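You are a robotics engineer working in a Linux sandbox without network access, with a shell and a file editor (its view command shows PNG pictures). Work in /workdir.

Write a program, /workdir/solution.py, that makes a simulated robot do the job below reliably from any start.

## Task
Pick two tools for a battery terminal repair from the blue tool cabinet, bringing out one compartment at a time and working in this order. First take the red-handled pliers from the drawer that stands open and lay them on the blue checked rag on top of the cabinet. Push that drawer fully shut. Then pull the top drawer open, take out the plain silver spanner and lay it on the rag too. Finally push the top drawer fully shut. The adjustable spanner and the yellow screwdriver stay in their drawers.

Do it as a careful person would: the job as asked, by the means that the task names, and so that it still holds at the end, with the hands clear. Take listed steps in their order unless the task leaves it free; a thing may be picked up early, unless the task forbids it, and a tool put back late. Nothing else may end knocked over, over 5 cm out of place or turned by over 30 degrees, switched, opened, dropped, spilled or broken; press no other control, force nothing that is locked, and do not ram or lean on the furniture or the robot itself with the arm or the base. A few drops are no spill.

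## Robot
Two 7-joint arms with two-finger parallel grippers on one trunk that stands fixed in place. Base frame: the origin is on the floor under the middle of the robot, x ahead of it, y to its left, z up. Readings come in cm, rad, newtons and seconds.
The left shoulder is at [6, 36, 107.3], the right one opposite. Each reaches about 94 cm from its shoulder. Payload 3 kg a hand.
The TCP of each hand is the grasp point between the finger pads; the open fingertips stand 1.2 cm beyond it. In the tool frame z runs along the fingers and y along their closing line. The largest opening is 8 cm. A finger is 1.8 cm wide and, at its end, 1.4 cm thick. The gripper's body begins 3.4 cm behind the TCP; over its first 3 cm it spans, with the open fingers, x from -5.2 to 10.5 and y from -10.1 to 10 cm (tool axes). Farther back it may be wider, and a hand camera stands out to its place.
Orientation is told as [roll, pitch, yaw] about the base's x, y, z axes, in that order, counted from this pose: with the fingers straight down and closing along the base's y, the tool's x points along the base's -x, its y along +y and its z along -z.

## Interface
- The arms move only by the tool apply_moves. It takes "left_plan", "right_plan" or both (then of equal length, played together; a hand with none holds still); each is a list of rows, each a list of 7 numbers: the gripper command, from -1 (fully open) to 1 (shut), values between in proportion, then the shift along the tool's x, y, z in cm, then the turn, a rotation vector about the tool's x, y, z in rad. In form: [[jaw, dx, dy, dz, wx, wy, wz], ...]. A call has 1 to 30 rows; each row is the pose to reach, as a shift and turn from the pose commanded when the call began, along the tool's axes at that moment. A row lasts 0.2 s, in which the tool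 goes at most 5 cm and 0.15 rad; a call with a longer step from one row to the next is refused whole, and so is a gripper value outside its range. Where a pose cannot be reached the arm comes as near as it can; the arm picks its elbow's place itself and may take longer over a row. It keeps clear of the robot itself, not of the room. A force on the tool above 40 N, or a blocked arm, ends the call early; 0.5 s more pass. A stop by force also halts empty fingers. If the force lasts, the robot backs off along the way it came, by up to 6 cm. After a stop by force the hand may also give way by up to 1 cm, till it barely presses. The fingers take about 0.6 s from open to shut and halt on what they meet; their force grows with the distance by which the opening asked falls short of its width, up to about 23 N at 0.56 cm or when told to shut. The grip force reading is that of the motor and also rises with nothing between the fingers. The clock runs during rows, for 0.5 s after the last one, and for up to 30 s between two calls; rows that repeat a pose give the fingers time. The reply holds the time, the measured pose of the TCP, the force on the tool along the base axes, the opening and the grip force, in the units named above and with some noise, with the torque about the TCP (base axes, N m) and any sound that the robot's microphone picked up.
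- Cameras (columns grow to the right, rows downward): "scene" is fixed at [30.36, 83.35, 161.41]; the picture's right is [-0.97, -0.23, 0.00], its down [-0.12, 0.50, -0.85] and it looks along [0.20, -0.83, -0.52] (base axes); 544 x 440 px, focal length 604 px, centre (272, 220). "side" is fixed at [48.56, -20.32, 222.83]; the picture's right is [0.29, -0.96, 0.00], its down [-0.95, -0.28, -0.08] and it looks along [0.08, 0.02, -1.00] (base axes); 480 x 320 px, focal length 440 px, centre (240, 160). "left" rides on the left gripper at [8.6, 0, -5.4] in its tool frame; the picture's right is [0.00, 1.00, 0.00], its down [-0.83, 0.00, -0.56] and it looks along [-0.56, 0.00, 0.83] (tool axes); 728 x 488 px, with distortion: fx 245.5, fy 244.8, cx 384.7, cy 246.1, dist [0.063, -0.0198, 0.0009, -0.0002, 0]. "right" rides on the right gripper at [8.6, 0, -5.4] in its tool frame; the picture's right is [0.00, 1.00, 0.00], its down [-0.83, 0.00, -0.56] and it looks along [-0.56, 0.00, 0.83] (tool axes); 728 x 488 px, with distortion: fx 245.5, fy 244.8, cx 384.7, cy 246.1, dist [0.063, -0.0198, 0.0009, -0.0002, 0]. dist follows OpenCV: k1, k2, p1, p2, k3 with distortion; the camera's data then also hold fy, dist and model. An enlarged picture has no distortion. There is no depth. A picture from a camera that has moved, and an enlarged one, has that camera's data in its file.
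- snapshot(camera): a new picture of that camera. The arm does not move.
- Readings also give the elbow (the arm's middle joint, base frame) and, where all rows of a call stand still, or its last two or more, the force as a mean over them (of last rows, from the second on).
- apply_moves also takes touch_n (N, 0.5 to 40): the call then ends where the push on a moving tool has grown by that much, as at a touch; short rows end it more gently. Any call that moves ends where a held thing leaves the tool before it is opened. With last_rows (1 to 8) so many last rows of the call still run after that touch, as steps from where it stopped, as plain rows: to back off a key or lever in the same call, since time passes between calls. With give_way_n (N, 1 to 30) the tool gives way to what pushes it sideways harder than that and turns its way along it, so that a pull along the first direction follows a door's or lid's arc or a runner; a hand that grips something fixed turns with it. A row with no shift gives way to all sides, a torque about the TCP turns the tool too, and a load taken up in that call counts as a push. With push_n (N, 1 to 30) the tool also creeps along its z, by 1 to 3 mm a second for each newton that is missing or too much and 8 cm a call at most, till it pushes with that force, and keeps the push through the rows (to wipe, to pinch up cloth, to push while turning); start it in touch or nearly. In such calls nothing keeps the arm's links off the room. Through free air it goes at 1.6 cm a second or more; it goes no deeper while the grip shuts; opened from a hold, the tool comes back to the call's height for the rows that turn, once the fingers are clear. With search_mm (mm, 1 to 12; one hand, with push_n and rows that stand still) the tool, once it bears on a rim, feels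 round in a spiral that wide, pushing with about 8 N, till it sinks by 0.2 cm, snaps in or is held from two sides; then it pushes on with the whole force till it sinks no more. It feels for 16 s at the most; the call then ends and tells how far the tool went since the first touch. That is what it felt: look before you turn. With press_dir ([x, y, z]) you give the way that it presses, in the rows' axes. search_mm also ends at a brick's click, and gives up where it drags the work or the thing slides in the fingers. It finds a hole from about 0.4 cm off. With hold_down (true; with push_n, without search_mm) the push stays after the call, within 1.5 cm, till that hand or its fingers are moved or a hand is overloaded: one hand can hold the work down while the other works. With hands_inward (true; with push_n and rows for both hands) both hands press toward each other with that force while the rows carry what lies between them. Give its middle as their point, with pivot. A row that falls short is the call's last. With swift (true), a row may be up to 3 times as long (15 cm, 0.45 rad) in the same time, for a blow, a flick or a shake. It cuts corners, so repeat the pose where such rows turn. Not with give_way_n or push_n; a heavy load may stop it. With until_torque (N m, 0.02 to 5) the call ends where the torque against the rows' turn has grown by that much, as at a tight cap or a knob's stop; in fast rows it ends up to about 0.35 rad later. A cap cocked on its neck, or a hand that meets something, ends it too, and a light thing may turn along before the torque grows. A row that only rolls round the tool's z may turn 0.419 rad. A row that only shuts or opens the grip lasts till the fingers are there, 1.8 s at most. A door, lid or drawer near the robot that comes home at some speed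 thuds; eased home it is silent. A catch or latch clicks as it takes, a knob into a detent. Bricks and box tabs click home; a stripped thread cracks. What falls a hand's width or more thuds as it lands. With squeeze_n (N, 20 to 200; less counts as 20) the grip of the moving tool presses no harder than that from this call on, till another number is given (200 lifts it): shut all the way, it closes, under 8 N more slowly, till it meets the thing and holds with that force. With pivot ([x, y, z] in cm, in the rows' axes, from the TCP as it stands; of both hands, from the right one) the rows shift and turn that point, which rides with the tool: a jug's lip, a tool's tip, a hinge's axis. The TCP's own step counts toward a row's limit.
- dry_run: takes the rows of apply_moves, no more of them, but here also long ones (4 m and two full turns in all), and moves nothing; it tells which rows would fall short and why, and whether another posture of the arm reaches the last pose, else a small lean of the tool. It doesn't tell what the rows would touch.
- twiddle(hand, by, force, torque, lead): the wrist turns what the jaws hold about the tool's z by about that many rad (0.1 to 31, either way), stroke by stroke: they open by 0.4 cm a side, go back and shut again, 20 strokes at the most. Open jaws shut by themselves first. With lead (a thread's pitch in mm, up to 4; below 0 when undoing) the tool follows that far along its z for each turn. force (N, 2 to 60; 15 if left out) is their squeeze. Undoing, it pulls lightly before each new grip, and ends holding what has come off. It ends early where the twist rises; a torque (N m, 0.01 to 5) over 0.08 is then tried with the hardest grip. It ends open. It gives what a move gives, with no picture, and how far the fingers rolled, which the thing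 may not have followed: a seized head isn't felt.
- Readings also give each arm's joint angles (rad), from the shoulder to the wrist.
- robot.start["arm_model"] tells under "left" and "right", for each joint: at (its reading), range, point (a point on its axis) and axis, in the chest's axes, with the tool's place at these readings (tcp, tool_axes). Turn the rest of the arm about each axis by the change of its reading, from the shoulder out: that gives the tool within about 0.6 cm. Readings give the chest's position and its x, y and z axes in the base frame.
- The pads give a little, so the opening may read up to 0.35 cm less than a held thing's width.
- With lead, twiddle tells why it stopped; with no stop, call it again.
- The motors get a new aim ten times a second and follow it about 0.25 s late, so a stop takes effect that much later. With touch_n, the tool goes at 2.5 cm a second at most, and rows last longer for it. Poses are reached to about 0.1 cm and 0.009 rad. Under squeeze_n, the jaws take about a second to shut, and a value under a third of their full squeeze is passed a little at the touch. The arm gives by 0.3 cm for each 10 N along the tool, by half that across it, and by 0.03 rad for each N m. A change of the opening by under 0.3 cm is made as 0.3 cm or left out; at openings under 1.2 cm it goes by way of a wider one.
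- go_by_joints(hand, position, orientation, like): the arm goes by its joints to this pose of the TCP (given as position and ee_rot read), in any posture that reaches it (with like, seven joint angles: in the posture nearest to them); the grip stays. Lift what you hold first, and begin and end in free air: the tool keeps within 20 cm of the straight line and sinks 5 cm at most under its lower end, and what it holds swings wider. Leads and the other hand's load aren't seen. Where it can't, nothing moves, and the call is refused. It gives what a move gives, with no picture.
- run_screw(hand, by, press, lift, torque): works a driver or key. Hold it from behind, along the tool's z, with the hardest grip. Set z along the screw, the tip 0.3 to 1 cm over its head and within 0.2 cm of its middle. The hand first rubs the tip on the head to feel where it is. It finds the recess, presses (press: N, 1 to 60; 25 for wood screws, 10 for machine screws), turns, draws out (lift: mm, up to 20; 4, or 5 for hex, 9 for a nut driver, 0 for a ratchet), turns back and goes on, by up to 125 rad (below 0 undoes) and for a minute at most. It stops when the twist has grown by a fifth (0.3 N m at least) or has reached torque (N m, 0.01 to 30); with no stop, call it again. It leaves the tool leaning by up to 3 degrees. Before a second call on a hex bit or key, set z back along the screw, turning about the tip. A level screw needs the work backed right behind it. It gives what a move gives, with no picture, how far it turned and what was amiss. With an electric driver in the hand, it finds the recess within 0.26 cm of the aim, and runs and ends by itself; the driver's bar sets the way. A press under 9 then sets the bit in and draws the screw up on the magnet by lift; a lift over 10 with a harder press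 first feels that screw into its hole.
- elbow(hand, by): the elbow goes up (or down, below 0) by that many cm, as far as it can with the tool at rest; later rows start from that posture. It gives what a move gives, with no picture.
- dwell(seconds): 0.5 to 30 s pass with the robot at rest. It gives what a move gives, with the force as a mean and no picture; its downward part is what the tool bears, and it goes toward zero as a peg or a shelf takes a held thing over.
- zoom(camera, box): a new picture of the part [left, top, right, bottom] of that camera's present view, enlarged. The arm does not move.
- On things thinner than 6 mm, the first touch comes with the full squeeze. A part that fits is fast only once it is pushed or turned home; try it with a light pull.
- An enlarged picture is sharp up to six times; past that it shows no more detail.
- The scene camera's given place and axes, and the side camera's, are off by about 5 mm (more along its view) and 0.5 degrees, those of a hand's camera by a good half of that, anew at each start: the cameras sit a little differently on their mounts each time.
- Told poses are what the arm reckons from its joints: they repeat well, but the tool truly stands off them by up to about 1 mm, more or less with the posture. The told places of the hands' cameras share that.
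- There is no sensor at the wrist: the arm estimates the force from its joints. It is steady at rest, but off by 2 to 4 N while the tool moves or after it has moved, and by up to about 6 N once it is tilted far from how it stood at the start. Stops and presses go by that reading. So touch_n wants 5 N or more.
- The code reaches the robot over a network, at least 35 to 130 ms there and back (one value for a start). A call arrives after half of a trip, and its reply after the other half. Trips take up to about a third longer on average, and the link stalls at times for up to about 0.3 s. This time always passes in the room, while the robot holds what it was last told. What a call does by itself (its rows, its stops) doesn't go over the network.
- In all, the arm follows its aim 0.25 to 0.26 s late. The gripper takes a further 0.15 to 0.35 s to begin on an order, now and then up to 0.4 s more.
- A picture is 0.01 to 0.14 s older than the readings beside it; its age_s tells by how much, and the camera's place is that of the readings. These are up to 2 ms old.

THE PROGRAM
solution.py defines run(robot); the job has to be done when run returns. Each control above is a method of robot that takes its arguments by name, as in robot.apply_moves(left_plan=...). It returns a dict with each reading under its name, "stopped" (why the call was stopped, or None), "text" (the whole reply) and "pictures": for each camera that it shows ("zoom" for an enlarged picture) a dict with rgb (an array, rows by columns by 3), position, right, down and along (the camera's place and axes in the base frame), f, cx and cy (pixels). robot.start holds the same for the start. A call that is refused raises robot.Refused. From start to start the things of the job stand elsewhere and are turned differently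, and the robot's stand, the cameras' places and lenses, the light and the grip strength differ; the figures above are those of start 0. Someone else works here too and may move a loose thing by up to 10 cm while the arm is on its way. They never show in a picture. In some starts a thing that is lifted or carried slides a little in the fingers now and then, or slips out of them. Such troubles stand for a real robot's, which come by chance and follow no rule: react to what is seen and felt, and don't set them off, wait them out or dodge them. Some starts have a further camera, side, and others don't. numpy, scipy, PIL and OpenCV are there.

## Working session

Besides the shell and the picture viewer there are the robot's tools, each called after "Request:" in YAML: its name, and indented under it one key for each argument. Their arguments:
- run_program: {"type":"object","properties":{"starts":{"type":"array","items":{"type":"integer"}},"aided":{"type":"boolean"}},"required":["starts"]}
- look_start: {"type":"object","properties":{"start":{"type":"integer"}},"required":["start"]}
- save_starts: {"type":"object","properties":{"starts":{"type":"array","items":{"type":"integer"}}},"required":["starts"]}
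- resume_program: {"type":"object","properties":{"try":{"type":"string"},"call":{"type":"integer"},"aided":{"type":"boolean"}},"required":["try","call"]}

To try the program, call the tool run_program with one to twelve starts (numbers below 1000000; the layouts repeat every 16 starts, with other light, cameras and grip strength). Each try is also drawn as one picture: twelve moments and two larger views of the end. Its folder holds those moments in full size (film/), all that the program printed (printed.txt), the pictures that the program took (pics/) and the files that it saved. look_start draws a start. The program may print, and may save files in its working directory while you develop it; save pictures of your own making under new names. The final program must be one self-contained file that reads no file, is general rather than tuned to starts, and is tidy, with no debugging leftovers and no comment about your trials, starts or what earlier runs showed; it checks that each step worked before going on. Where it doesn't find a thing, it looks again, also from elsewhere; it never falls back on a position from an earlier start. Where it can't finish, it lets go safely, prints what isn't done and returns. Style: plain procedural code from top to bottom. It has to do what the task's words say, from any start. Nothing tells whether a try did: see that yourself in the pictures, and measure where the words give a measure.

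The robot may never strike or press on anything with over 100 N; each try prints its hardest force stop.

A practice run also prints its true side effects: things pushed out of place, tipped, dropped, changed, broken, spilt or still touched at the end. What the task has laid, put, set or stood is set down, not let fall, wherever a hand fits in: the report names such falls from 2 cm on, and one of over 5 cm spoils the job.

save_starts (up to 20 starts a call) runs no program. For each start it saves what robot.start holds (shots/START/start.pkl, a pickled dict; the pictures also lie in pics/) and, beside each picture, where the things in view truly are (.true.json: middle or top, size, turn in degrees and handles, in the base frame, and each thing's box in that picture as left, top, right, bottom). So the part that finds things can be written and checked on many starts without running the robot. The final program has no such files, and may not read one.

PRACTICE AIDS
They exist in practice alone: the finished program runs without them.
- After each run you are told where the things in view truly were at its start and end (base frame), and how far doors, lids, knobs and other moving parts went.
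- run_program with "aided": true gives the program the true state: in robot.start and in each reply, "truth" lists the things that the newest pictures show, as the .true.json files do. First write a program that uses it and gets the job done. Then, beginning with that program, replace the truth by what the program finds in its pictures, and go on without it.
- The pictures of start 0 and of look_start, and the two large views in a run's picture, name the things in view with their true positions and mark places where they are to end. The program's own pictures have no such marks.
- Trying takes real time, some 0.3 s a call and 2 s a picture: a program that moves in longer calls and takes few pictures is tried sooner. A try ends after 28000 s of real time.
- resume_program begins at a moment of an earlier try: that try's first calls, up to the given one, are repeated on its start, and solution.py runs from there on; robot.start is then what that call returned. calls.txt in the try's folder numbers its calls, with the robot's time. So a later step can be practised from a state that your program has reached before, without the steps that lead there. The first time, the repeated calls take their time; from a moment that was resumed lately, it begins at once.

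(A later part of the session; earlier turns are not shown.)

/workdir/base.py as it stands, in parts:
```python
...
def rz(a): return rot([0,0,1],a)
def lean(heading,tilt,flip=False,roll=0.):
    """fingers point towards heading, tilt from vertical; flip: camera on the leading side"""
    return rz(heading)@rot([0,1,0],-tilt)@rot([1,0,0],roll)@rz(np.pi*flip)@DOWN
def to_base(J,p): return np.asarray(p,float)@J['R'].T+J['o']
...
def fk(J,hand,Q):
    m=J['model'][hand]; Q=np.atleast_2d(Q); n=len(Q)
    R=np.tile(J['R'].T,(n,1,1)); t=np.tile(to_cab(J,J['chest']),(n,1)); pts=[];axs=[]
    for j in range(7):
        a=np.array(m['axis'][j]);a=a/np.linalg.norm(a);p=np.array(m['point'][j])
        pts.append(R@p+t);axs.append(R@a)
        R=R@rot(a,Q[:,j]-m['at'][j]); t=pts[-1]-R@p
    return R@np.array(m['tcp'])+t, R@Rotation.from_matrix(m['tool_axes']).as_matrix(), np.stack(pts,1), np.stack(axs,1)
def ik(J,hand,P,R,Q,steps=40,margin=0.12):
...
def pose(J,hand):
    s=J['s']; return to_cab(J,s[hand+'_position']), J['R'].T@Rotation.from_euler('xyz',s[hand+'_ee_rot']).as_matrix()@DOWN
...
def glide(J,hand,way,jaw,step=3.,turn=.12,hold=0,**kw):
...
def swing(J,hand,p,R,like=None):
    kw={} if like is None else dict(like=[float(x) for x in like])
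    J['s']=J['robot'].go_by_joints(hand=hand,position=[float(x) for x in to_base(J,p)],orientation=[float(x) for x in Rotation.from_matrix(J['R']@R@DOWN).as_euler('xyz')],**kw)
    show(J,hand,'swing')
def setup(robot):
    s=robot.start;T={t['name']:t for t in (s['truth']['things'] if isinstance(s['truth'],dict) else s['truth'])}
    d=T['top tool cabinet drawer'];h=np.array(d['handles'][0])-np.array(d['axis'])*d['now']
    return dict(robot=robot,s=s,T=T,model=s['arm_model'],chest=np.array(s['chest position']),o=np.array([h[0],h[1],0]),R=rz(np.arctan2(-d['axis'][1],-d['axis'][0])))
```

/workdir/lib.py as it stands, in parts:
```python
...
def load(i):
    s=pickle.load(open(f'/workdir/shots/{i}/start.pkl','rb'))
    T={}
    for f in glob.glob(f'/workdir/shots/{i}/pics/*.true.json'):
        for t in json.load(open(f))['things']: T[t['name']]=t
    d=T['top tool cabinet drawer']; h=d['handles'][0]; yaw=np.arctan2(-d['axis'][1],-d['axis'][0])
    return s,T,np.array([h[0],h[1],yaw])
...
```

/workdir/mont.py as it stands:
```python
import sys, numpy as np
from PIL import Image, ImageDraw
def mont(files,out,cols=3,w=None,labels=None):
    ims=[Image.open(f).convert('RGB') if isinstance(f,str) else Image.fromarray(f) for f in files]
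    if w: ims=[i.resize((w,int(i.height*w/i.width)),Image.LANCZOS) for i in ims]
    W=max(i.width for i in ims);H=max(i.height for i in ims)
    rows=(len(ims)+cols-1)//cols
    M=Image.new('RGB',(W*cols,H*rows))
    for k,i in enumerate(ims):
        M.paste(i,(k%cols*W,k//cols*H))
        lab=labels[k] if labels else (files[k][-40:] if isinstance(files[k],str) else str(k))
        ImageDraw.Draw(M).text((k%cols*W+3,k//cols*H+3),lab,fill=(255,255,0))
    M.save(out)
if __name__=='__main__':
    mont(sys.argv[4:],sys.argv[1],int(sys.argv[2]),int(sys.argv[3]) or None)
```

```bash
cd /workdir; cat >> base.py <<'E'

PITCH=10.8
def hand_balls(width):
    b=[(x,y,-4.6,1.2) for x in(-.9,.9) for y in np.linspace(-8.9,8.9,9)]
    b+=[(0,y,-7.8,2.8) for y in np.linspace(-7.5,7.5,5)]+[(0,y,-12.5,3.5) for y in(-6.8,6.8)]
    b+=[(-4.1,y,z,1.4) for y in(-1,1) for z in(-5.9,-6.8)]+[(9.3,0,-6.5,2.),(6,0,-8,1.2)]
    b+=[(0,0,z,4.8) for z in(-14,-17.5,-21,-24.5)]
    b+=[(0,s*(width/2+1.3),-2,1.1) for s in(-1,1)]+[(0,s*(width/2+.7),.3,.9) for s in(-1,1)]
    return np.array(b,float)
def arm_balls(J,hand,Q,width=8.):
    p,R,pts,axs=fk(J,hand,Q);hb=hand_balls(width)
    sh,el,wr=pts[:,1],pts[:,3],pts[:,5]
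    up=pts[:,2]; fore=wr-38.4*axs[:,4]*np.sign(np.einsum('ni,ni->n',axs[:,4],wr-el))[:,None]
    c=[sh+.5*(up-sh),sh+.8*(up-sh),el+6*axs[:,3],el-6*axs[:,3],fore+.15*(wr-fore),fore+.4*(wr-fore)]
    c+=[fore+f*(wr-fore)+s*6.5*axs[:,5] for f in(.7,1) for s in(-1,1)]
    r=[7,7,6.5,6.5,6.5,6.5,5,5,5.5,5.5]
    return np.concatenate([np.stack(c,1),p[:,None]+hb[:,:3]@R.transpose(0,2,1)],1),np.r_[r,hb[:,3]]
def room(top,second):
    b=[(3.1,48.1,-33.1,33.1,82.3,96.3),(3.1,3.9,-33.1,33.1,90,96.9),(3.1,48.1,29.4,33.1,0,96.9),(3.1,48.1,-33.1,-29.4,0,96.9),(-.2,48.1,-33,33,0,71.4),
       (-150,60,-60,-45,0,250),(50.5,60,-60,150,0,250),(-45,50,43,150,0,80),(-5,50,48,150,0,105)]
    for o,z in((top,92.8),(second,92.8-PITCH)):
        b+=[(-.2-o,3.1-o,-29.2,29.2,z-2.6,z),(3.1-o,4.7-o,-31.3,31.3,z-10.6,z+.1),(3.1-o,5,29.4,31,z-10.6,z-2.1),(3.1-o,5,-31,-29.4,z-10.6,z-2.1),(3.1-o,40,-30,30,z-10.6,z-9.2)]
    return np.array(b)
STAND=np.array([(-23,18,-53,53,0,74),(-18,-10,-4,4,0,200),(-9,14,28,44,74,114),(-9,14,-44,-28,74,114)],float)
def box_gap(c,r,boxes):
    d=np.maximum(boxes[:,0::2]-c[...,None,:],c[...,None,:]-boxes[:,1::2])
    return (np.linalg.norm(np.maximum(d,0),axis=-1)+np.minimum(d.max(-1),0)).min(-1)-r
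def gaps(J,hand,Q,boxes,width=8.,tips=True):
    c,r=arm_balls(J,hand,Q,width)
    g=box_gap(c,r,boxes)
    if not tips: g=g[:,:-4]
    arm=np.minimum(g[:,:10].min(1),box_gap(to_base(J,c[:,4:]),r[4:],STAND).min(1))
    arm=np.minimum(arm,(np.linalg.norm(c[:,10:,None]-c[:,None,:2],axis=-1)-r[10:,None]-7).min((1,2)))
    return g[:,10:].min(1),arm
def slack(J,hand,Q):
    lo,hi=np.array(J['model'][hand]['range']).T
    return np.minimum(Q-lo,hi-Q).min(-1)
def seeds(J,hand,n,rng):
    Q=rng.uniform([-1.5,-1.2,-1.5,1.2,-2.2,.5,-3.3],[1.5,1.2,1.5,2.7,2.2,2.8,1.8],(n,7));return Q
E
cat > t1.py <<'E'
from base import *
from lib import load
def mk(i):
    s,T,c=load(i);return dict(s=s,T=T,model=s['arm_model'],chest=np.array(s['chest position']),o=np.array([c[0],c[1],0]),R=rz(c[2]))
if __name__=='__main__':
  for i in [0,2,3,14]:
   for hand in ['left','right']:
    J=mk(i);rng=np.random.default_rng(0)
    C=[(y,h,t,sg) for y in [-20,-10,0,10,20] for h in [-20,0,20] for t in[90,75] for sg in[1,-1] for k in range(12)]
    C=np.array(C,float)
    R=np.array([lean(np.radians(h),np.radians(t))@rz(sg*np.pi/2) for y,h,t,sg in C])
    Q=seeds(J,hand,len(C),rng);sc=np.full(len(C),9.);gp=np.full(len(C),99.);path=[]
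    for k,x in enumerate(np.r_[-6,1.5,np.arange(-4.5,-36,-6)]):
        P=np.c_[np.full(len(C),x),C[:,0],np.full(len(C),91.5)]
        Q,e=ik(J,hand,P,R,Q,50 if k==0 else 8);path.append(Q)
        sc=np.minimum(sc,np.where(e<.1,slack(J,hand,Q),-1));gp=np.minimum(gp,gaps(J,hand,Q,room(max(0,1.5-x) if k else 0,0))[1])
    tot=np.minimum(sc,.6)+np.minimum(gp,6)/10-.002*np.abs(C[:,0])-.03*np.abs(path[1][:,[0,2,4]]).sum(1)
    print(i,hand)
    for k in np.argsort(-tot)[:3]: print('   ',C[k],'%.2f %.1f'%(sc[k],gp[k]),path[1][k],path[-1][k],fk(J,hand,path[1][k])[2][0,3],fk(J,hand,path[-1][k])[2][0,3])
E
time python3 t1.py
```

```text
0 left
    [10. 20. 75. -1.] 0.83 6.8 [ 0.86  0.67  0.05  1.77 -1.66  1.19 -2.31] [ 1.23  0.42  0.35  2.21 -1.23  1.62 -2.03] [-36.6   34.04 127.02] [-49.26  34.24 132.99]
    [10. 20. 75.  1.] 0.84 6.4 [ 0.46  0.74  0.53  1.78 -1.88  1.41  0.8 ] [ 0.77  0.57  0.84  2.2  -1.38  1.84  1.16] [-31.37  38.46 125.85] [-42.1   34.48 130.96]
    [10. 20. 75.  1.] 0.84 6.4 [ 0.45  0.75  0.55  1.79 -1.89  1.42  0.8 ] [ 0.76  0.58  0.86  2.2  -1.39  1.85  1.16] [-31.16  38.65 125.74] [-41.75  34.49 130.8 ]
0 right
    [ 20. -20.  90.  -1.] 0.71 6.8 [ 0.83  0.66  0.05  1.93 -1.88  1.42  1.03] [ 1.21  0.47  0.4   2.33 -1.29  1.86  1.27] [-36.3    1.4  127.34] [-48.97   2.87 132.07]
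    [ 20. -20.  90.   1.] 0.71 6.8 [ 0.78  0.66  0.11  1.93 -1.91  1.44 -2.11] [ 1.15  0.48  0.46  2.33 -1.31  1.88 -1.87] [-35.63   0.81 127.33] [-48.08   2.86 131.9 ]
    [ 20. -20.  75.   1.] 0.64 8.9 [ 0.32  0.64  0.58  1.96 -1.93  1.38 -2.28] [ 0.64  0.45  0.93  2.4  -1.34  1.78 -1.92] [-31.51  -5.96 128.44] [-42.62  -1.74 133.55]
2 left
    [ 0. 20. 75.  1.] 0.82 7.0 [ 0.98  0.67 -0.1   1.77 -1.61  1.12  0.84] [ 1.37  0.4   0.2   2.22 -1.2   1.57  1.1 ] [-38.15  22.88 127.07] [-51.03  24.32 133.26]
    [ 0. 20. 75.  1.] 0.82 7.1 [ 0.99  0.67 -0.11  1.77 -1.6   1.11  0.84] [ 1.39  0.4   0.18  2.22 -1.19  1.56  1.09] [-38.29  22.77 127.06] [-51.18  24.32 133.28]
    [ 0.  0. 75. -1.] 0.61 7.0 [ 0.78  0.57  0.04  1.93 -2.06  0.94 -2.17] [ 1.18  0.29  0.38  2.43 -1.52  1.42 -2.02] [-36.56  26.93 129.55] [-49.92  27.81 135.46]
2 right
    [ 10. -20.  75.   1.] 0.63 8.7 [ 0.67  0.57  0.18  1.95 -1.79  1.2  -2.23] [ 1.03  0.32  0.53  2.41 -1.25  1.6  -1.96] [-35.51 -12.11 129.61] [-48.33 -11.61 135.11]
    [ 10. -20.  90.  -1.] 0.71 6.8 [ 0.74  0.66  0.16  1.93 -1.92  1.47  1.02] [ 1.1   0.5   0.51  2.32 -1.32  1.91  1.28] [-35.07  -9.64 127.23] [-47.31  -7.11 131.69]
    [ 10. -20.  75.   1.] 0.64 8.9 [ 0.33  0.64  0.57  1.96 -1.93  1.37 -2.27] [ 0.65  0.45  0.93  2.4  -1.34  1.77 -1.92] [-31.62 -15.87 128.5 ] [-42.83 -11.75 133.63]
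3 left
    [ 0. 20. 75.  1.] 0.85 7.1 [ 0.86  0.85 -0.13  1.46 -1.6   1.01  0.71] [ 1.27  0.42  0.09  2.19 -1.35  1.44  1.04] [-43.62  22.52 122.05] [-57.92  24.41 132.87]
    [ 0. 20. 75. -1.] 0.85 7.1 [ 0.97  0.86 -0.27  1.46 -1.51  0.94 -2.43] [ 1.42  0.42 -0.08  2.19 -1.31  1.39 -2.12] [-44.91  21.23 121.77] [-59.67  24.03 132.88]
    [ 0. 20. 75. -1.] 0.80 7.1 [ 0.38  0.93  0.55  1.48 -2.    1.33 -2.5 ] [ 0.57  0.59  0.84  2.18 -1.57  1.76 -2.08] [-37.5   29.05 120.61] [-47.96  26.77 130.41]
3 right
    [ 10. -20.  75.   1.] 0.66 11.2 [ 0.66  0.73  0.05  1.65 -1.8   1.05 -2.34] [ 1.    0.31  0.32  2.38 -1.42  1.46 -2.03] [-42.06 -10.92 125.26] [-56.23 -12.09 134.92]
    [ 10. -20.  90.  -1.] 0.72 8.3 [ 0.69  0.81  0.07  1.65 -1.99  1.31  0.93] [ 1.02  0.47  0.37  2.32 -1.51  1.77  1.21] [-41.56  -9.44 123.08] [-54.67  -8.36 131.91]
    [ 10. -20.  75.   1.] 0.66 11.2 [ 0.33  0.79  0.47  1.67 -1.99  1.24 -2.4 ] [ 0.56  0.41  0.78  2.37 -1.52  1.62 -2.02] [-38.43 -15.42 124.3 ] [-51.06 -13.49 133.87]
14 left
    [-10.  20.  75.  -1.] 0.83 14.3 [ 0.19  0.56  0.07  1.96 -1.59  1.28 -2.23] [ 0.58  0.45  0.4   2.17 -1.09  1.72 -1.98] [-31.71  14.29 129.81] [-43.57  13.35 132.48]
    [-10.  20.  75.  -1.] 0.83 14.3 [ 0.16  0.56  0.1   1.96 -1.6   1.29 -2.23] [ 0.55  0.46  0.43  2.16 -1.1   1.74 -1.98] [-31.34  14.51 129.79] [-43.15  13.28 132.4 ]
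    [-10.  20.  75.   1.] 0.83 14.3 [ 0.08  0.56  0.18  1.96 -1.63  1.32  0.92] [ 0.47  0.47  0.51  2.17 -1.12  1.76  1.18] [-30.45  15.11 129.76] [-42.12  13.16 132.21]
14 right
    [-10.   0.  75.   1.] -1.00 8.9 [ 0.96  1.56 -0.42  0.5   0.21 -0.13  1.81] [ 2.02  0.83 -0.96  2.29  0.46 -0.46  1.96] [-63.77 -14.46 100.05] [-80.35   6.05 125.11]
    [-10.   0.  75.   1.] -1.00 8.9 [ 0.96  1.56 -0.42  0.5   0.21 -0.13  1.81] [ 2.02  0.83 -0.96  2.29  0.46 -0.46  1.96] [-63.77 -14.46 100.05] [-80.35   6.05 125.11]
    [-10.   0.  75.   1.] -1.00 8.9 [ 0.96  1.56 -0.42  0.5   0.21 -0.13  1.81] [ 2.02  0.83 -0.96  2.29  0.46 -0.46  1.96] [-63.77 -14.46 100.05] [-80.35   6.05 125.11]
real	0m6.971s
user	0m6.625s
sys	0m0.508s
```

```bash
cd /workdir; cat > e1.py <<'E'

def solve(J,hand,p,R,q):
    Q,e=ik(J,hand,np.array([p],float),R[None],[q],80);print('ik',Q[0],e);return Q[0]
def run(robot):
    J=setup(robot);print(robot.start['truth'])
    r=np.radians
    q=np.array([0,-.6,0,2.2,0,1.55,0.]);p,R,_,_=fk(J,'left',q);swing(J,'left',p[0],R[0],q)
    h='right'
    R=lean(0,r(5));p=[-35,5,100];q=solve(J,h,p,R,J['s']['right_joint angles']);swing(J,h,p,R,q)
    glide(J,h,[([-35,5,80.5],R)],1)
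    J['s']=robot.snapshot(camera='scene')
    glide(J,h,[([-25,5,80.5],lean(0,r(15)))],1,step=1.5)
    glide(J,h,[([-10,5,80.5],lean(0,r(38)))],1,step=1.5)
    glide(J,h,[([-4,5,80.5],lean(0,r(38)))],1,step=1.)
    for k in range(8):
        p,_=pose(J,h)
        if not glide(J,h,[([p[0]+.6,5,80.5],lean(0,r(38)))],1,step=.3,hold=3,touch_n=30):break
        print([ (t['name'],t.get('now')) for t in J['s']['truth'] if 'now' in t])
        if abs(J['s']['right_ft_force'][0])>28:break
    glide(J,h,[([-10,5,81],None),([-14,10,100],None)],-1)
    R=lean(r(-10),r(90))@rz(-np.pi/2);p=np.array([-8,17,91.5]);q=solve(J,h,p,R,[0.83,0.66,0.05,1.93,-1.88,1.42,1.03]);swing(J,h,p,R,q)
    glide(J,h,[([1.4,17,91.5],R)],-.5,step=1.5,hold=2)
    glide(J,h,[([1.4,17,91.5],R)],1,hold=6)
    J['s']=robot.snapshot(camera='scene');J['s']=robot.snapshot(camera='right')
    for x in [.8,0,-1,-3,-8,-20,-34]:
        glide(J,h,[([x,17,91.5],R)],1,step=1. if x<-2 else .3,hold=2)
        print([ (t['name'],t.get('now')) for t in J['s']['truth'] if 'now' in t])
    glide(J,h,[([-34,17,91.5],R)],-.5,hold=5)
    glide(J,h,[([-40,17,91.5],R),([-40,17,105],R)],-.5)
    R=lean(0,r(-20));p=np.array([-18,5,112]);q=solve(J,h,p,R,robot.start['right_joint angles']);swing(J,h,p,R,q)
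    glide(J,h,[(p,R)],-1,hold=3)
    J['s']=robot.snapshot(camera='right');print(J['s']['truth']);J['s']=robot.snapshot(camera='scene')
    J['s']=robot.zoom(camera='right',box=[200,80,560,320])
    print(J['s']['pictures']['zoom']['rgb'].shape,{k:v for k,v in J['s']['pictures']['zoom'].items() if k!='rgb'})
E
cat base.py e1.py > solution.py
```

```text
(no output)
```

Request:
run_program:
  starts: [0]
  aided: true

```text
start 0: the program crashed; ended at 6 s after 4 calls; force stops 0; side effects: none; picture: runs/002_start0/film.png
truly, at the start (base frame, cm): pliers middle [52.6, -6.2, 73.7], turned 158.0 degrees; blue checked rag middle [84.2, -22.2, 96.3], its own corners [[71.1, -10.5, 96.3], [72.3, -34.4, 96.3], [96.5, -33.4, 96.3], [95.3, -9.5, 96.3]], 100% lying open; second tool cabinet drawer middle [45.3, -18.0, 75.5], slid to 30.0 (shut 0.0, open 37.5); top tool cabinet drawer middle [75.3, -18.0, 86.3], slid to 0.0 (shut 0.0, open 37.5)
truly, at the end (base frame, cm): pliers middle [52.6, -6.2, 73.7], turned 158.0 degrees; blue checked rag middle [84.2, -22.2, 96.3], its own corners [[71.1, -10.5, 96.3], [72.3, -34.4, 96.3], [96.5, -33.4, 96.3], [95.3, -9.5, 96.3]], 100% lying open; second tool cabinet drawer middle [45.3, -18.0, 75.5], slid to 30.0 (shut 0.0, open 37.5); top tool cabinet drawer middle [75.3, -18.0, 86.3], slid to 0.0 (shut 0.0, open 37.5); adjustable spanner middle [51.1, -31.9, 73.7], turned -88.0 degrees
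truly, parts that move: second tool cabinet drawer slides from 0 (shut) to 375 (open) mm: 300 at the start, 300 to 300 on the way, 300 at the end; top tool cabinet drawer slides from 0 (shut) to 375 (open) mm: 0 at the start, 0 to 0 on the way, 0 at the end
[{'name': 'pliers', 'centre': [52.6, -6.2, 73.7], 'size': [17.3, 4.0, 1.6], 'yaw': 158.0, 'tilt': 1, 'foot_top_z': [72.7, 74.6], 'handles': [[56.1, -8.4, 73.6]]}, {'name': 'blue checked rag', 'centre': [84.2, -22.2, 96.3], 'corners': [[96.5, -33.4, 96.3], [95.3, -9.5, 96.3], [71.1, -10.5, 96.3], [72.3, -34.4, 96.3]], 'top_z': 96.5, 'own_corners': [[71.1, -10.5, 96.3], [72.3, -34.4, 96.3], [96.5, -33.4, 96.3], [95.3, -9.5, 96.3]], 'lies_open': 1.0}, {'name': 'second tool cabinet drawer', 'centre': [45.3, -18.0, 75.5], 'handles': [[29.3, -18.0, 80.4]], 'moves': 'slides', 'axis': [-1.0, 0.0, 0.0], 'now': 30.0, 'shut_open': [0.0, 37.5]}, {'name': 'top tool cabinet drawer', 'centre': [75.3, -18.0, 86.3], 'handles': [[59.3, -18.0, 91.2]], 'moves': 'slides', 'axis': [-1.0, 0.0, 0.0], 'now': 0.0, 'shut_open': [0.0, 37.5]}]
swing: t=1.9 p=[-17.12  54.03 124.42] z=[-0.01  0.   -1.  ] F=[-0.5  0.6  0.8] w=8.01 g=0.1 q=[ 0.   -0.6   0.    2.2   0.    1.56 -0.  ] stop=None []
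ik [ 0.13 -1.1   0.86  2.92  0.77  1.17  0.32] [0.]
swing: t=4.1 p=[-35.     5.02 100.  ] z=[ 0.09 -0.   -1.  ] F=[ 1.  -1.   0.1] w=8.01 g=0.1 q=[ 0.12 -1.11  0.88  2.91  0.78  1.19  0.32] stop=None []
glide: t=6.0 p=[-35.     5.04  80.49] z=[ 0.09  0.   -1.  ] F=[-0.2 -0.3  0. ] w=0.0 g=16.8 q=[-0.53 -0.47  1.88  2.91  1.41  0.36 -0.01] stop=None []
Traceback (most recent call last):
  File "solution.py", line 110, in run
    glide(J,h,[([-25,5,80.5],lean(0,r(15)))],1,step=1.5)
    ~~~~~^^^^^^^^^^^^^^^^^^^^^^^^^^^^^^^^^^^^^^^^^^^^^^^
  File "solution.py", line 39, in glide
    p,R=pose(J,hand);P=[]
        ~~~~^^^^^^^^
  File "solution.py", line 34, in pose
    s=J['s']; return to_cab(J,s[hand+'_position']), J['R'].T@Rotation.from_euler('xyz',s[hand+'_ee_rot']).as_matrix()@DOWN
                              ~^^^^^^^^^^^^^^^^^^
KeyError: 'right_position'
```

```bash
cd /workdir; sed -i "s/J\['s'\]=robot.snapshot/S=robot.snapshot/g; s/J\['s'\]=robot.zoom/S=robot.zoom/; s/print(J\['s'\]\['truth'\])/print(S)/; s/J\['s'\]\['pictures'\]/S['pictures']/g; s/;print(robot.start\['truth'\])//; s/print(S);/print(S['truth'],S.keys());/" e1.py; sed -i "s/J\['s'\]\['truth'\] if/J['s'].get('truth',[]) if/; s/,5,/,12,/g" e1.py; cat base.py e1.py > solution.py; cat runs/002_start0/calls.txt; ls -R runs/002_start0 | head -40
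```

```text
1 1.9 s go_by_joints
2 4.1 s go_by_joints
3 6.0 s apply_moves
4 6.1 s snapshot
runs/002_start0:
calls.txt
film
film.png
pics
printed.txt
solution.py

runs/002_start0/film:
00_0s.png
01_0s.png
02_6s.png
03_6s.png
04_6s.png
05_6s.png
06_6s.png
07_6s.png
08_6s.png
09_6s.png
10_6s.png
11_6s.png

runs/002_start0/pics:
000_left.json
000_left.png
000_right.json
000_right.png
000_scene.json
000_scene.png
000_side.json
000_side.png
005_scene.json
005_scene.png
```

Request:
run_program:
  starts: [0]
  aided: true

```text
start 0: the program ran to its end; ended at 61 s after 33 calls; force stops 4, the hardest at 51 N; side effects: none; picture: runs/003_start0/film.png
truly, at the start (base frame, cm): pliers middle [52.6, -6.2, 73.7], turned 158.0 degrees; blue checked rag middle [84.2, -22.2, 96.3], its own corners [[71.1, -10.5, 96.3], [72.3, -34.4, 96.3], [96.5, -33.4, 96.3], [95.3, -9.5, 96.3]], 100% lying open; second tool cabinet drawer middle [45.3, -18.0, 75.5], slid to 30.0 (shut 0.0, open 37.5); top tool cabinet drawer middle [75.3, -18.0, 86.3], slid to 0.0 (shut 0.0, open 37.5)
truly, at the end (base frame, cm): pliers middle [82.7, -6.2, 73.7], turned 158.0 degrees; blue checked rag middle [84.2, -22.2, 96.3], its own corners [[71.1, -10.5, 96.3], [72.3, -34.4, 96.3], [96.5, -33.4, 96.3], [95.3, -9.5, 96.3]], 100% lying open; second tool cabinet drawer middle [75.3, -18.0, 75.5], slid to -0.0 (shut 0.0, open 37.5); top tool cabinet drawer middle [39.8, -18.0, 86.3], slid to 35.4 (shut 0.0, open 37.5); spanner middle [53.6, -33.4, 84.1], turned 145.0 degrees; flat screwdriver middle [47.5, -4.1, 85.3], turned -95.0 degrees
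truly, parts that move: second tool cabinet drawer slides from 0 (shut) to 375 (open) mm: 300 at the start, 0 to 300 on the way, -0 at the end; top tool cabinet drawer slides from 0 (shut) to 375 (open) mm: 0 at the start, 0 to 354 on the way, 354 at the end; third tool cabinet drawer slides from 0 (shut) to 375 (open) mm: 0 at the start, 0 to 0 on the way, 0 at the end; fourth tool cabinet drawer slides from 0 (shut) to 375 (open) mm: 0 at the start, 0 to 0 on the way, 0 at the end; digital scale tare button slides from 0 (shut) to 2 (open) mm: -0 at the start, -0 to -0 on the way, -0 at the end
] w=5.25 g=0.0 q=[ 1.18  0.34  0.42  2.54 -1.42  1.76  1.31] stop=stopped in row 2 (right hand): the force on the tool passed its limit at 51 N (the readings are from after the stop); the commanded pose is now the measured one ['stops so far: 4, the hardest at 51 N', 'stopped in row 2 (right hand): the force on the tool passed its limit at 51 N (the readings are from after the stop); the commanded pose is now the measured one']
glide: t=56.7 p=[-40.    17.   105.09] z=[ 0.99 -0.17 -0.  ] F=[ 0.   1.3 -3.8] w=6.03 g=0.0 q=[ 1.23 -0.08  0.56  2.61 -1.22  1.76  0.99] stop=None ['stops so far: 4, the hardest at 51 N']
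ik [ 0.19 -0.12  0.41  2.04  0.24  1.51  0.54] [0.]
swing: t=59.5 p=[-17.94  12.   112.06] z=[-0.34  0.   -0.94] F=[ 0.5 -0.5  0.5] w=6.03 g=0.0 q=[ 0.26 -0.12  0.34  2.04  0.23  1.51  0.55] stop=None ['stops so far: 4, the hardest at 51 N']
glide: t=60.8 p=[-18.08  11.99 111.95] z=[-0.34 -0.   -0.94] F=[ 0.5 -0.6  0.4] w=8.01 g=0.0 q=[ 0.27 -0.12  0.34  2.04  0.23  1.51  0.54] stop=None ['stops so far: 4, the hardest at 51 N']
[{'name': 'pliers', 'centre': [82.7, -6.2, 73.7], 'size': [17.3, 4.0, 1.6], 'yaw': 158.0, 'tilt': 1, 'foot_top_z': [72.7, 74.6], 'handles': [[86.2, -8.4, 73.6]]}, {'name': 'blue checked rag', 'centre': [84.2, -22.2, 96.3], 'corners': [[96.5, -33.4, 96.3], [95.3, -9.5, 96.3], [71.1, -10.5, 96.3], [72.3, -34.4, 96.3]], 'top_z': 96.5, 'own_corners': [[71.1, -10.5, 96.3], [72.3, -34.4, 96.3], [96.5, -33.4, 96.3], [95.3, -9.5, 96.3]], 'lies_open': 1.0}, {'name': 'second tool cabinet drawer', 'centre': [75.3, -18.0, 75.5], 'handles': [[59.3, -18.0, 80.4]], 'moves': 'slides', 'axis': [-1.0, 0.0, 0.0], 'now': -0.0, 'shut_open': [0.0, 37.5]}, {'name': 'top tool cabinet drawer', 'centre': [39.8, -18.0, 86.3], 'handles': [[23.9, -18.0, 91.2]], 'moves': 'slides', 'axis': [-1.0, 0.0, 0.0], 'now': 35.4, 'shut_open': [0.0, 37.5]}, {'name': 'spanner', 'centre': [53.6, -33.4, 84.1], 'size': [17.4, 3.0, 0.9], 'yaw': 145.0, 'tilt': 1, 'foot_top_z': [83.5, 84.6], 'handles': [[53.6, -33.3, 84.1]]}, {'name': 'flat screwdriver', 'centre': [47.5, -4.1, 85.3], 'size': [21.4, 3.4, 3.1], 'yaw': -95.0, 'tilt': 0, 'foot_top_z': [83.7, 86.8], 'handles': [[48.0, 1.9, 85.2]]}] dict_keys(['stopped', 'text', 'taken', 'truth', 'pictures'])
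(485, 728, 3) {'position': array([ 34.92,  -5.97, 119.91]), 'right': array([-0.,  1., -0.]), 'down': array([0.97, 0.  , 0.25]), 'along': array([ 0.25, -0.  , -0.97]), 'f': 503.6, 'cx': 372.8, 'cy': 334.1, 'age_s': 0.036}
```

```bash
cd /workdir; cut -c1-260 runs/003_start0/printed.txt | head -60; ls runs/003_start0/pics
```

```text
swing: t=1.9 p=[-17.12  54.03 124.42] z=[-0.01  0.   -1.  ] F=[-0.5  0.6  0.8] w=8.01 g=0.1 q=[ 0.   -0.6   0.    2.2   0.    1.56 -0.  ] stop=None []
ik [ 0.38 -0.69  0.71  2.79  0.46  0.91  0.69] [0.]
swing: t=3.8 p=[-35.03  12.03 100.03] z=[ 0.09  0.   -1.  ] F=[ 0.3 -0.1  0.1] w=8.01 g=0.1 q=[ 0.4  -0.68  0.7   2.8   0.44  0.9   0.71] stop=None []
glide: t=6.7 p=[-35.09  11.95  80.46] z=[ 0.08 -0.   -1.  ] F=[ 0.3 -0.8 -0.2] w=0.0 g=16.8 q=[ 0.12  0.19  0.72  2.81 -0.95  0.23  1.77] stop=None []
glide: t=8.7 p=[-25.06  11.98  80.4 ] z=[ 0.26 -0.   -0.97] F=[-3.9 -0.8 -5.3] w=0.0 g=17.4 q=[ 0.2   0.28  0.49  2.62 -1.35  0.3   1.96] stop=None []
glide: t=11.9 p=[-9.9  12.07 80.82] z=[ 0.62  0.   -0.79] F=[-2.7 -0.3 -2.2] w=0.0 g=17.2 q=[ 1.74  0.92 -1.13  2.45 -0.75 -0.37  1.79] stop=None []
glide: t=13.6 p=[-4.02 11.88 80.47] z=[ 0.62 -0.01 -0.79] F=[-3.2  1.   0.5] w=0.0 g=17.3 q=[ 1.5   0.88 -0.99  2.32 -0.68 -0.3   1.6 ] stop=None []
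glide: t=15.4 p=[-3.52 11.91 80.47] z=[ 0.61 -0.   -0.79] F=[-3.2 -1.4 -1.9] w=0.0 g=17.4 q=[ 1.48  0.87 -0.98  2.3  -0.69 -0.3   1.6 ] stop=None []
[('second tool cabinet drawer', 1.75), ('top tool cabinet drawer', 0.0), ('third tool cabinet drawer', 0.0), ('fourth tool cabinet drawer', 0.0), ('digital scale tare button', -0.0)]
glide: t=17.1 p=[-2.83 12.01 80.45] z=[ 0.62  0.   -0.78] F=[-1.   0.8 -1.9] w=0.0 g=17.0 q=[ 1.46  0.88 -0.97  2.28 -0.68 -0.31  1.6 ] stop=None ['heard: click']
[('second tool cabinet drawer', 0.0), ('top tool cabinet drawer', 0.0), ('third tool cabinet drawer', 0.0), ('fourth tool cabinet drawer', 0.0), ('digital scale tare button', -0.0)]
glide: t=18.9 p=[-2.29 12.03 80.49] z=[ 0.61  0.   -0.79] F=[-1.   0.1 -1.2] w=0.0 g=17.3 q=[ 1.43  0.87 -0.95  2.26 -0.69 -0.29  1.59] stop=None []
[('second tool cabinet drawer', 0.0), ('top tool cabinet drawer', 0.0), ('third tool cabinet drawer', 0.0), ('fourth tool cabinet drawer', 0.0), ('digital scale tare button', -0.0)]
glide: t=20.7 p=[-1.77 11.99 80.57] z=[ 0.61  0.   -0.79] F=[-5.8 -2.3  0.2] w=0.0 g=17.7 q=[ 1.41  0.86 -0.94  2.25 -0.7  -0.28  1.58] stop=None []
[('second tool cabinet drawer', -0.0), ('top tool cabinet drawer', 0.0), ('third tool cabinet drawer', 0.0), ('fourth tool cabinet drawer', 0.0), ('digital scale tare button', -0.0)]
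glide: t=22.4 p=[-1.77 11.99 80.56] z=[ 0.61 -0.   -0.79] F=[-21.3  -6.3   3.4] w=0.0 g=17.0 q=[ 1.41  0.86 -0.94  2.25 -0.7  -0.28  1.57] stop=None []
[('second tool cabinet drawer', -0.0), ('top tool cabinet drawer', 0.0), ('third tool cabinet drawer', 0.0), ('fourth tool cabinet drawer', 0.0), ('digital scale tare button', -0.0)]
glide: t=23.9 p=[-1.76 12.06 80.53] z=[ 0.61 -0.   -0.79] F=[-1.7  1.3 -2.1] w=0.7 g=2.2 q=[ 1.4   0.86 -0.93  2.25 -0.7  -0.27  1.57] stop=stopped in row 5 (right hand): the force on the tool passed its limit at 42 N (the readings are from after the stop); th
glide: t=27.2 p=[-13.84   9.95 100.05] z=[ 0.61 -0.   -0.79] F=[ 0.   0.3 -1.4] w=8.01 g=0.0 q=[ 2.84  0.37 -2.2   2.69 -0.59  0.18  1.24] stop=None ['stops so far: 1, the hardest at 42 N']
ik [ 0.9   0.45  0.07  2.31 -1.99  1.44  1.21] [0.]
swing: t=32.4 p=[-7.95 17.01 91.49] z=[ 0.98 -0.18 -0.  ] F=[-2.3  1.2 -3.4] w=8.01 g=0.0 q=[ 0.89  0.45  0.08  2.31 -1.98  1.44  1.2 ] stop=None ['stops so far: 1, the hardest at 42 N']
glide: t=34.8 p=[ 1.32 17.   91.55] z=[ 0.99 -0.17  0.01] F=[-1.6  1.7 -3.7] w=6.01 g=0.0 q=[ 0.8   0.55  0.01  2.11 -2.12  1.32  1.16] stop=None ['stops so far: 1, the hardest at 42 N']
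glide: t=36.7 p=[ 1.49 17.01 92.18] z=[ 0.98 -0.17  0.01] F=[-4.6 -2.5 11.2] w=1.22 g=23.4 q=[ 0.79  0.54  0.01  2.11 -2.11  1.32  1.16] stop=None ['stops so far: 1, the hardest at 42 N']
glide: t=38.6 p=[ 1.42 17.01 92.19] z=[ 0.98 -0.18  0.01] F=[ 7.4  2.2 22.3] w=1.22 g=23.1 q=[ 0.8   0.54  0.01  2.11 -2.11  1.32  1.16] stop=None ['stops so far: 1, the hardest at 42 N']
[('second tool cabinet drawer', -0.0), ('top tool cabinet drawer', 0.08), ('third tool cabinet drawer', 0.0), ('digital scale tare button', -0.0), ('fourth tool cabinet drawer', 0.0)]
glide: t=40.7 p=[ 0.41 17.   92.21] z=[ 0.98 -0.18  0.02] F=[ 0.3  2.1 -2.4] w=1.22 g=23.0 q=[ 0.81  0.53  0.02  2.14 -2.1   1.34  1.16] stop=stopped in row 8 (right hand): the force on the tool passed its limit at 44 N (the readings are from after the stop); 
[('second tool cabinet drawer', -0.0), ('top tool cabinet drawer', 1.08), ('third tool cabinet drawer', 0.0), ('digital scale tare button', -0.0), ('fourth tool cabinet drawer', 0.0)]
glide: t=42.8 p=[-0.77 17.   92.22] z=[ 0.98 -0.18  0.01] F=[ 2.2 -0.4 12.8] w=1.22 g=22.9 q=[ 0.81  0.52  0.03  2.17 -2.09  1.36  1.17] stop=None ['stops so far: 2, the hardest at 44 N']
[('second tool cabinet drawer', -0.0), ('top tool cabinet drawer', 2.28), ('third tool cabinet drawer', 0.0), ('digital scale tare button', -0.0)]
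glide: t=44.4 p=[-2.84 17.   92.19] z=[ 0.98 -0.18  0.  ] F=[ 2.9 -1.8 27. ] w=1.25 g=23.2 q=[ 0.83  0.49  0.04  2.21 -2.06  1.38  1.18] stop=None ['stops so far: 2, the hardest at 44 N']
[('second tool cabinet drawer', -0.0), ('top tool cabinet drawer', 4.32), ('third tool cabinet drawer', 0.0), ('digital scale tare button', -0.0)]
glide: t=46.0 p=[-6.21 16.99 92.17] z=[ 0.98 -0.17  0.01] F=[-3.8  2.7 -3.1] w=1.22 g=23.6 q=[ 0.86  0.45  0.07  2.29 -2.02  1.43  1.19] stop=stopped in row 6 (right hand): the force on the tool passed its limit at 46 N (the readings are from after the stop); 
[('second tool cabinet drawer', -0.0), ('top tool cabinet drawer', 7.71), ('third tool cabinet drawer', 0.0), ('digital scale tare button', -0.0)]
glide: t=49.8 p=[-19.65  16.93  92.21] z=[ 0.98 -0.17  0.01] F=[ 1.8 -0.6 12.3] w=1.22 g=23.0 q=[ 1.    0.35  0.23  2.49 -1.77  1.6   1.25] stop=None ['stops so far: 3, the hardest at 46 N']
[('second tool cabinet drawer', -0.0), ('top tool cabinet drawer', 21.17)]
glide: t=53.8 p=[-33.86  16.93  92.2 ] z=[ 0.98 -0.18  0.  ] F=[ 3.7 -8.4 35.4] w=1.25 g=22.8 q=[ 1.18  0.34  0.43  2.54 -1.42  1.76  1.31] stop=None ['stops so far: 3, the hardest at 46 N']
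[('second tool cabinet drawer', -0.0), ('top tool cabinet drawer', 35.39)]
glide: t=54.6 p=[-33.86  16.93  92.09] z=[ 0.98 -0.18  0.  ] F=[-1.1  2.  -3.8] w=5.25 g=0.0 q=[ 1.18  0.34  0.42  2.54 -1.42  1.76  1.31] stop=stopped in row 2 (right hand): the force on the tool passed its limit at 51 N (the readings are from after the stop)
glide: t=56.7 p=[-40.    17.   105.09] z=[ 0.99 -0.17 -0.  ] F=[ 0.   1.3 -3.8] w=6.03 g=0.0 q=[ 1.23 -0.08  0.56  2.61 -1.22  1.76  0.99] stop=None ['stops so far: 4, the hardest at 51 N']
ik [ 0.19 -0.12  0.41  2.04  0.24  1.51  0.54] [0.]
swing: t=59.5 p=[-17.94  12.   112.06] z=[-0.34  0.   -0.94] F=[ 0.5 -0.5  0.5] w=6.03 g=0.0 q=[ 0.26 -0.12  0.34  2.04  0.23  1.51  0.55] stop=None ['stops so far: 4, the hardest at 51 N']
glide: t=60.8 p=[-18.08  11.99 111.95] z=[-0.34 -0.   -0.94] F=[ 0.5 -0.6  0.4] w=8.01 g=0.0 q=[ 0.27 -0.12  0.34  2.04  0.23  1.51  0.54] stop=None ['stops so far: 4, the hardest at 51 N']
[{'name': 'pliers', 'centre': [82.7, -6.2, 73.7], 'size': [17.3, 4.0, 1.6], 'yaw': 158.0, 'tilt': 1, 'foot_top_z': [72.7, 74.6], 'handles': [[86.2, -8.4, 73.6]]}, {'name': 'blue checked rag', 'centre': [84.2, -22.2, 96.3], 'corners': [[96.5, -33.4, 96.3], [95.
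(485, 728, 3) {'position': array([ 34.92,  -5.97, 119.91]), 'right': array([-0.,  1., -0.]), 'down': array([0.97, 0.  , 0.25]), 'along': array([ 0.25, -0.  , -0.97]), 'f': 503.6, 'cx': 372.8, 'cy': 334.1, 'age_s': 0.036}
000_left.json
000_left.png
000_right.json
000_right.png
000_scene.json
000_scene.png
000_side.json
000_side.png
005_scene.json
005_scene.png
023_scene.json
023_scene.png
024_right.json
024_right.png
039_right.json
039_right.png
040_scene.json
040_scene.png
041_zoom.json
041_zoom.png
```

View /workdir/runs/003_start0/film.png

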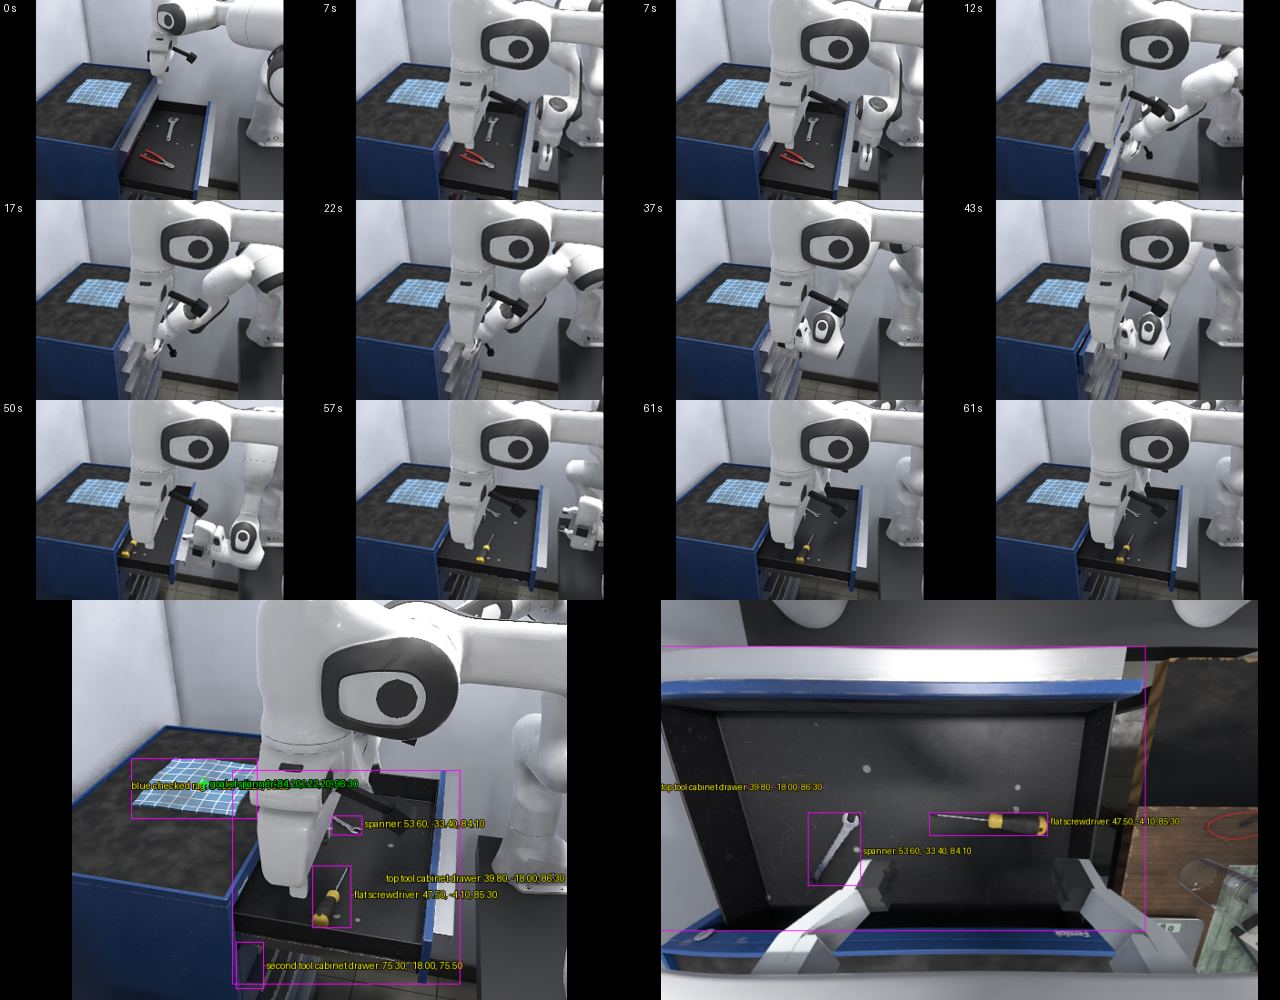

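```bash
cd /workdir; cat > t2.py <<'E'
from t1 import *
J=mk(0);r=np.radians
def track(q,way):
    Q=np.array([q]);p,R,_,_=fk(J,'right',Q);p=p[0];R=R[0]
    for p1,R1,ref in way:
        w=Rotation.from_matrix(R1@R.T).as_rotvec();n=20
        for k in range(1,n+1):
            Q,e=ik(J,'right',p+(np.array(p1)-p)*k/n,Rotation.from_rotvec(w*k/n).as_matrix()@R,Q,8)
        p,R=np.array(p1),R1;print(Q[0],np.array(ref),e,gaps(J,'right',Q,room(0,0)))
        Q=np.array([ref])
track([0.4,-0.68,0.7,2.8,0.44,0.9,0.71],[([-35,12,80.5],lean(0,r(5)),[0.12,0.19,0.72,2.81,-0.95,0.23,1.77]),([-25,12,80.5],lean(0,r(15)),[0.2,0.28,0.49,2.62,-1.35,0.3,1.96]),([-10,12,80.5],lean(0,r(38)),[1.74,0.92,-1.13,2.45,-0.75,-0.37,1.79]),([-4,12,80.5],lean(0,r(38)),[1.5,0.88,-0.99,2.32,-0.68,-0.3,1.6]),([-10,12,81],lean(0,r(38)),[1.74,0.92,-1.13,2.45,-0.75,-0.37,1.79]),([-14,10,100],lean(0,r(38)),[2.84,0.37,-2.2,2.69,-0.59,0.18,1.24])])
R=lean(r(-10),r(90))@rz(-np.pi/2)
track([0.89,0.45,0.08,2.31,-1.98,1.44,1.2],[([1.4,17,91.5],R,[0.8,0.55,0.01,2.11,-2.12,1.32,1.16]),([-33.86,17,92.2],R,[1.18,0.34,0.43,2.54,-1.42,1.76,1.31]),([-40,17,105],R,[1.23,-0.08,0.56,2.61,-1.22,1.76,0.99])])
E
python3 t2.py; python3 mont.py tmp/a.png 2 0 runs/003_start0/pics/{024_right,039_right,041_zoom,023_scene}.png
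```

```text
[-0.02  0.23  0.85  2.79 -1.05  0.27  1.84] [ 0.12  0.19  0.72  2.81 -0.95  0.23  1.77] [0.] (array([21.46]), array([4.88]))
[ 0.26  0.27  0.43  2.62 -1.33  0.28  1.96] [ 0.2   0.28  0.49  2.62 -1.35  0.3   1.96] [0.02] (array([21.15]), array([8.61]))
[ 1.75  0.98 -1.17  2.42 -0.9  -0.4   1.95] [ 1.74  0.92 -1.13  2.45 -0.75 -0.37  1.79] [0.] (array([8.72]), array([12.55]))
[ 1.51  0.91 -1.03  2.29 -0.82 -0.32  1.76] [ 1.5   0.88 -0.99  2.32 -0.68 -0.3   1.6 ] [0.] (array([2.72]), array([8.09]))
[ 1.72  0.87 -1.08  2.48 -0.62 -0.34  1.63] [ 1.74  0.92 -1.13  2.45 -0.75 -0.37  1.79] [0.] (array([8.72]), array([13.66]))
[ 2.74  0.45 -2.06  2.72 -0.3   0.13  1.03] [ 2.84  0.37 -2.2   2.69 -0.59  0.18  1.24] [0.01] (array([14.39]), array([10.5]))
[ 0.8   0.55  0.01  2.11 -2.11  1.31  1.16] [ 0.8   0.55  0.01  2.11 -2.12  1.32  1.16] [0.] (array([0.5]), array([15.11]))
[ 1.2   0.33  0.41  2.54 -1.42  1.75  1.3 ] [ 1.18  0.34  0.43  2.54 -1.42  1.76  1.31] [0.] (array([20.96]), array([6.51]))
[ 1.25 -0.07  0.55  2.6  -1.22  1.76  1.  ] [ 1.23 -0.08  0.56  2.61 -1.22  1.76  0.99] [0.] (array([27.36]), array([0.37]))
```

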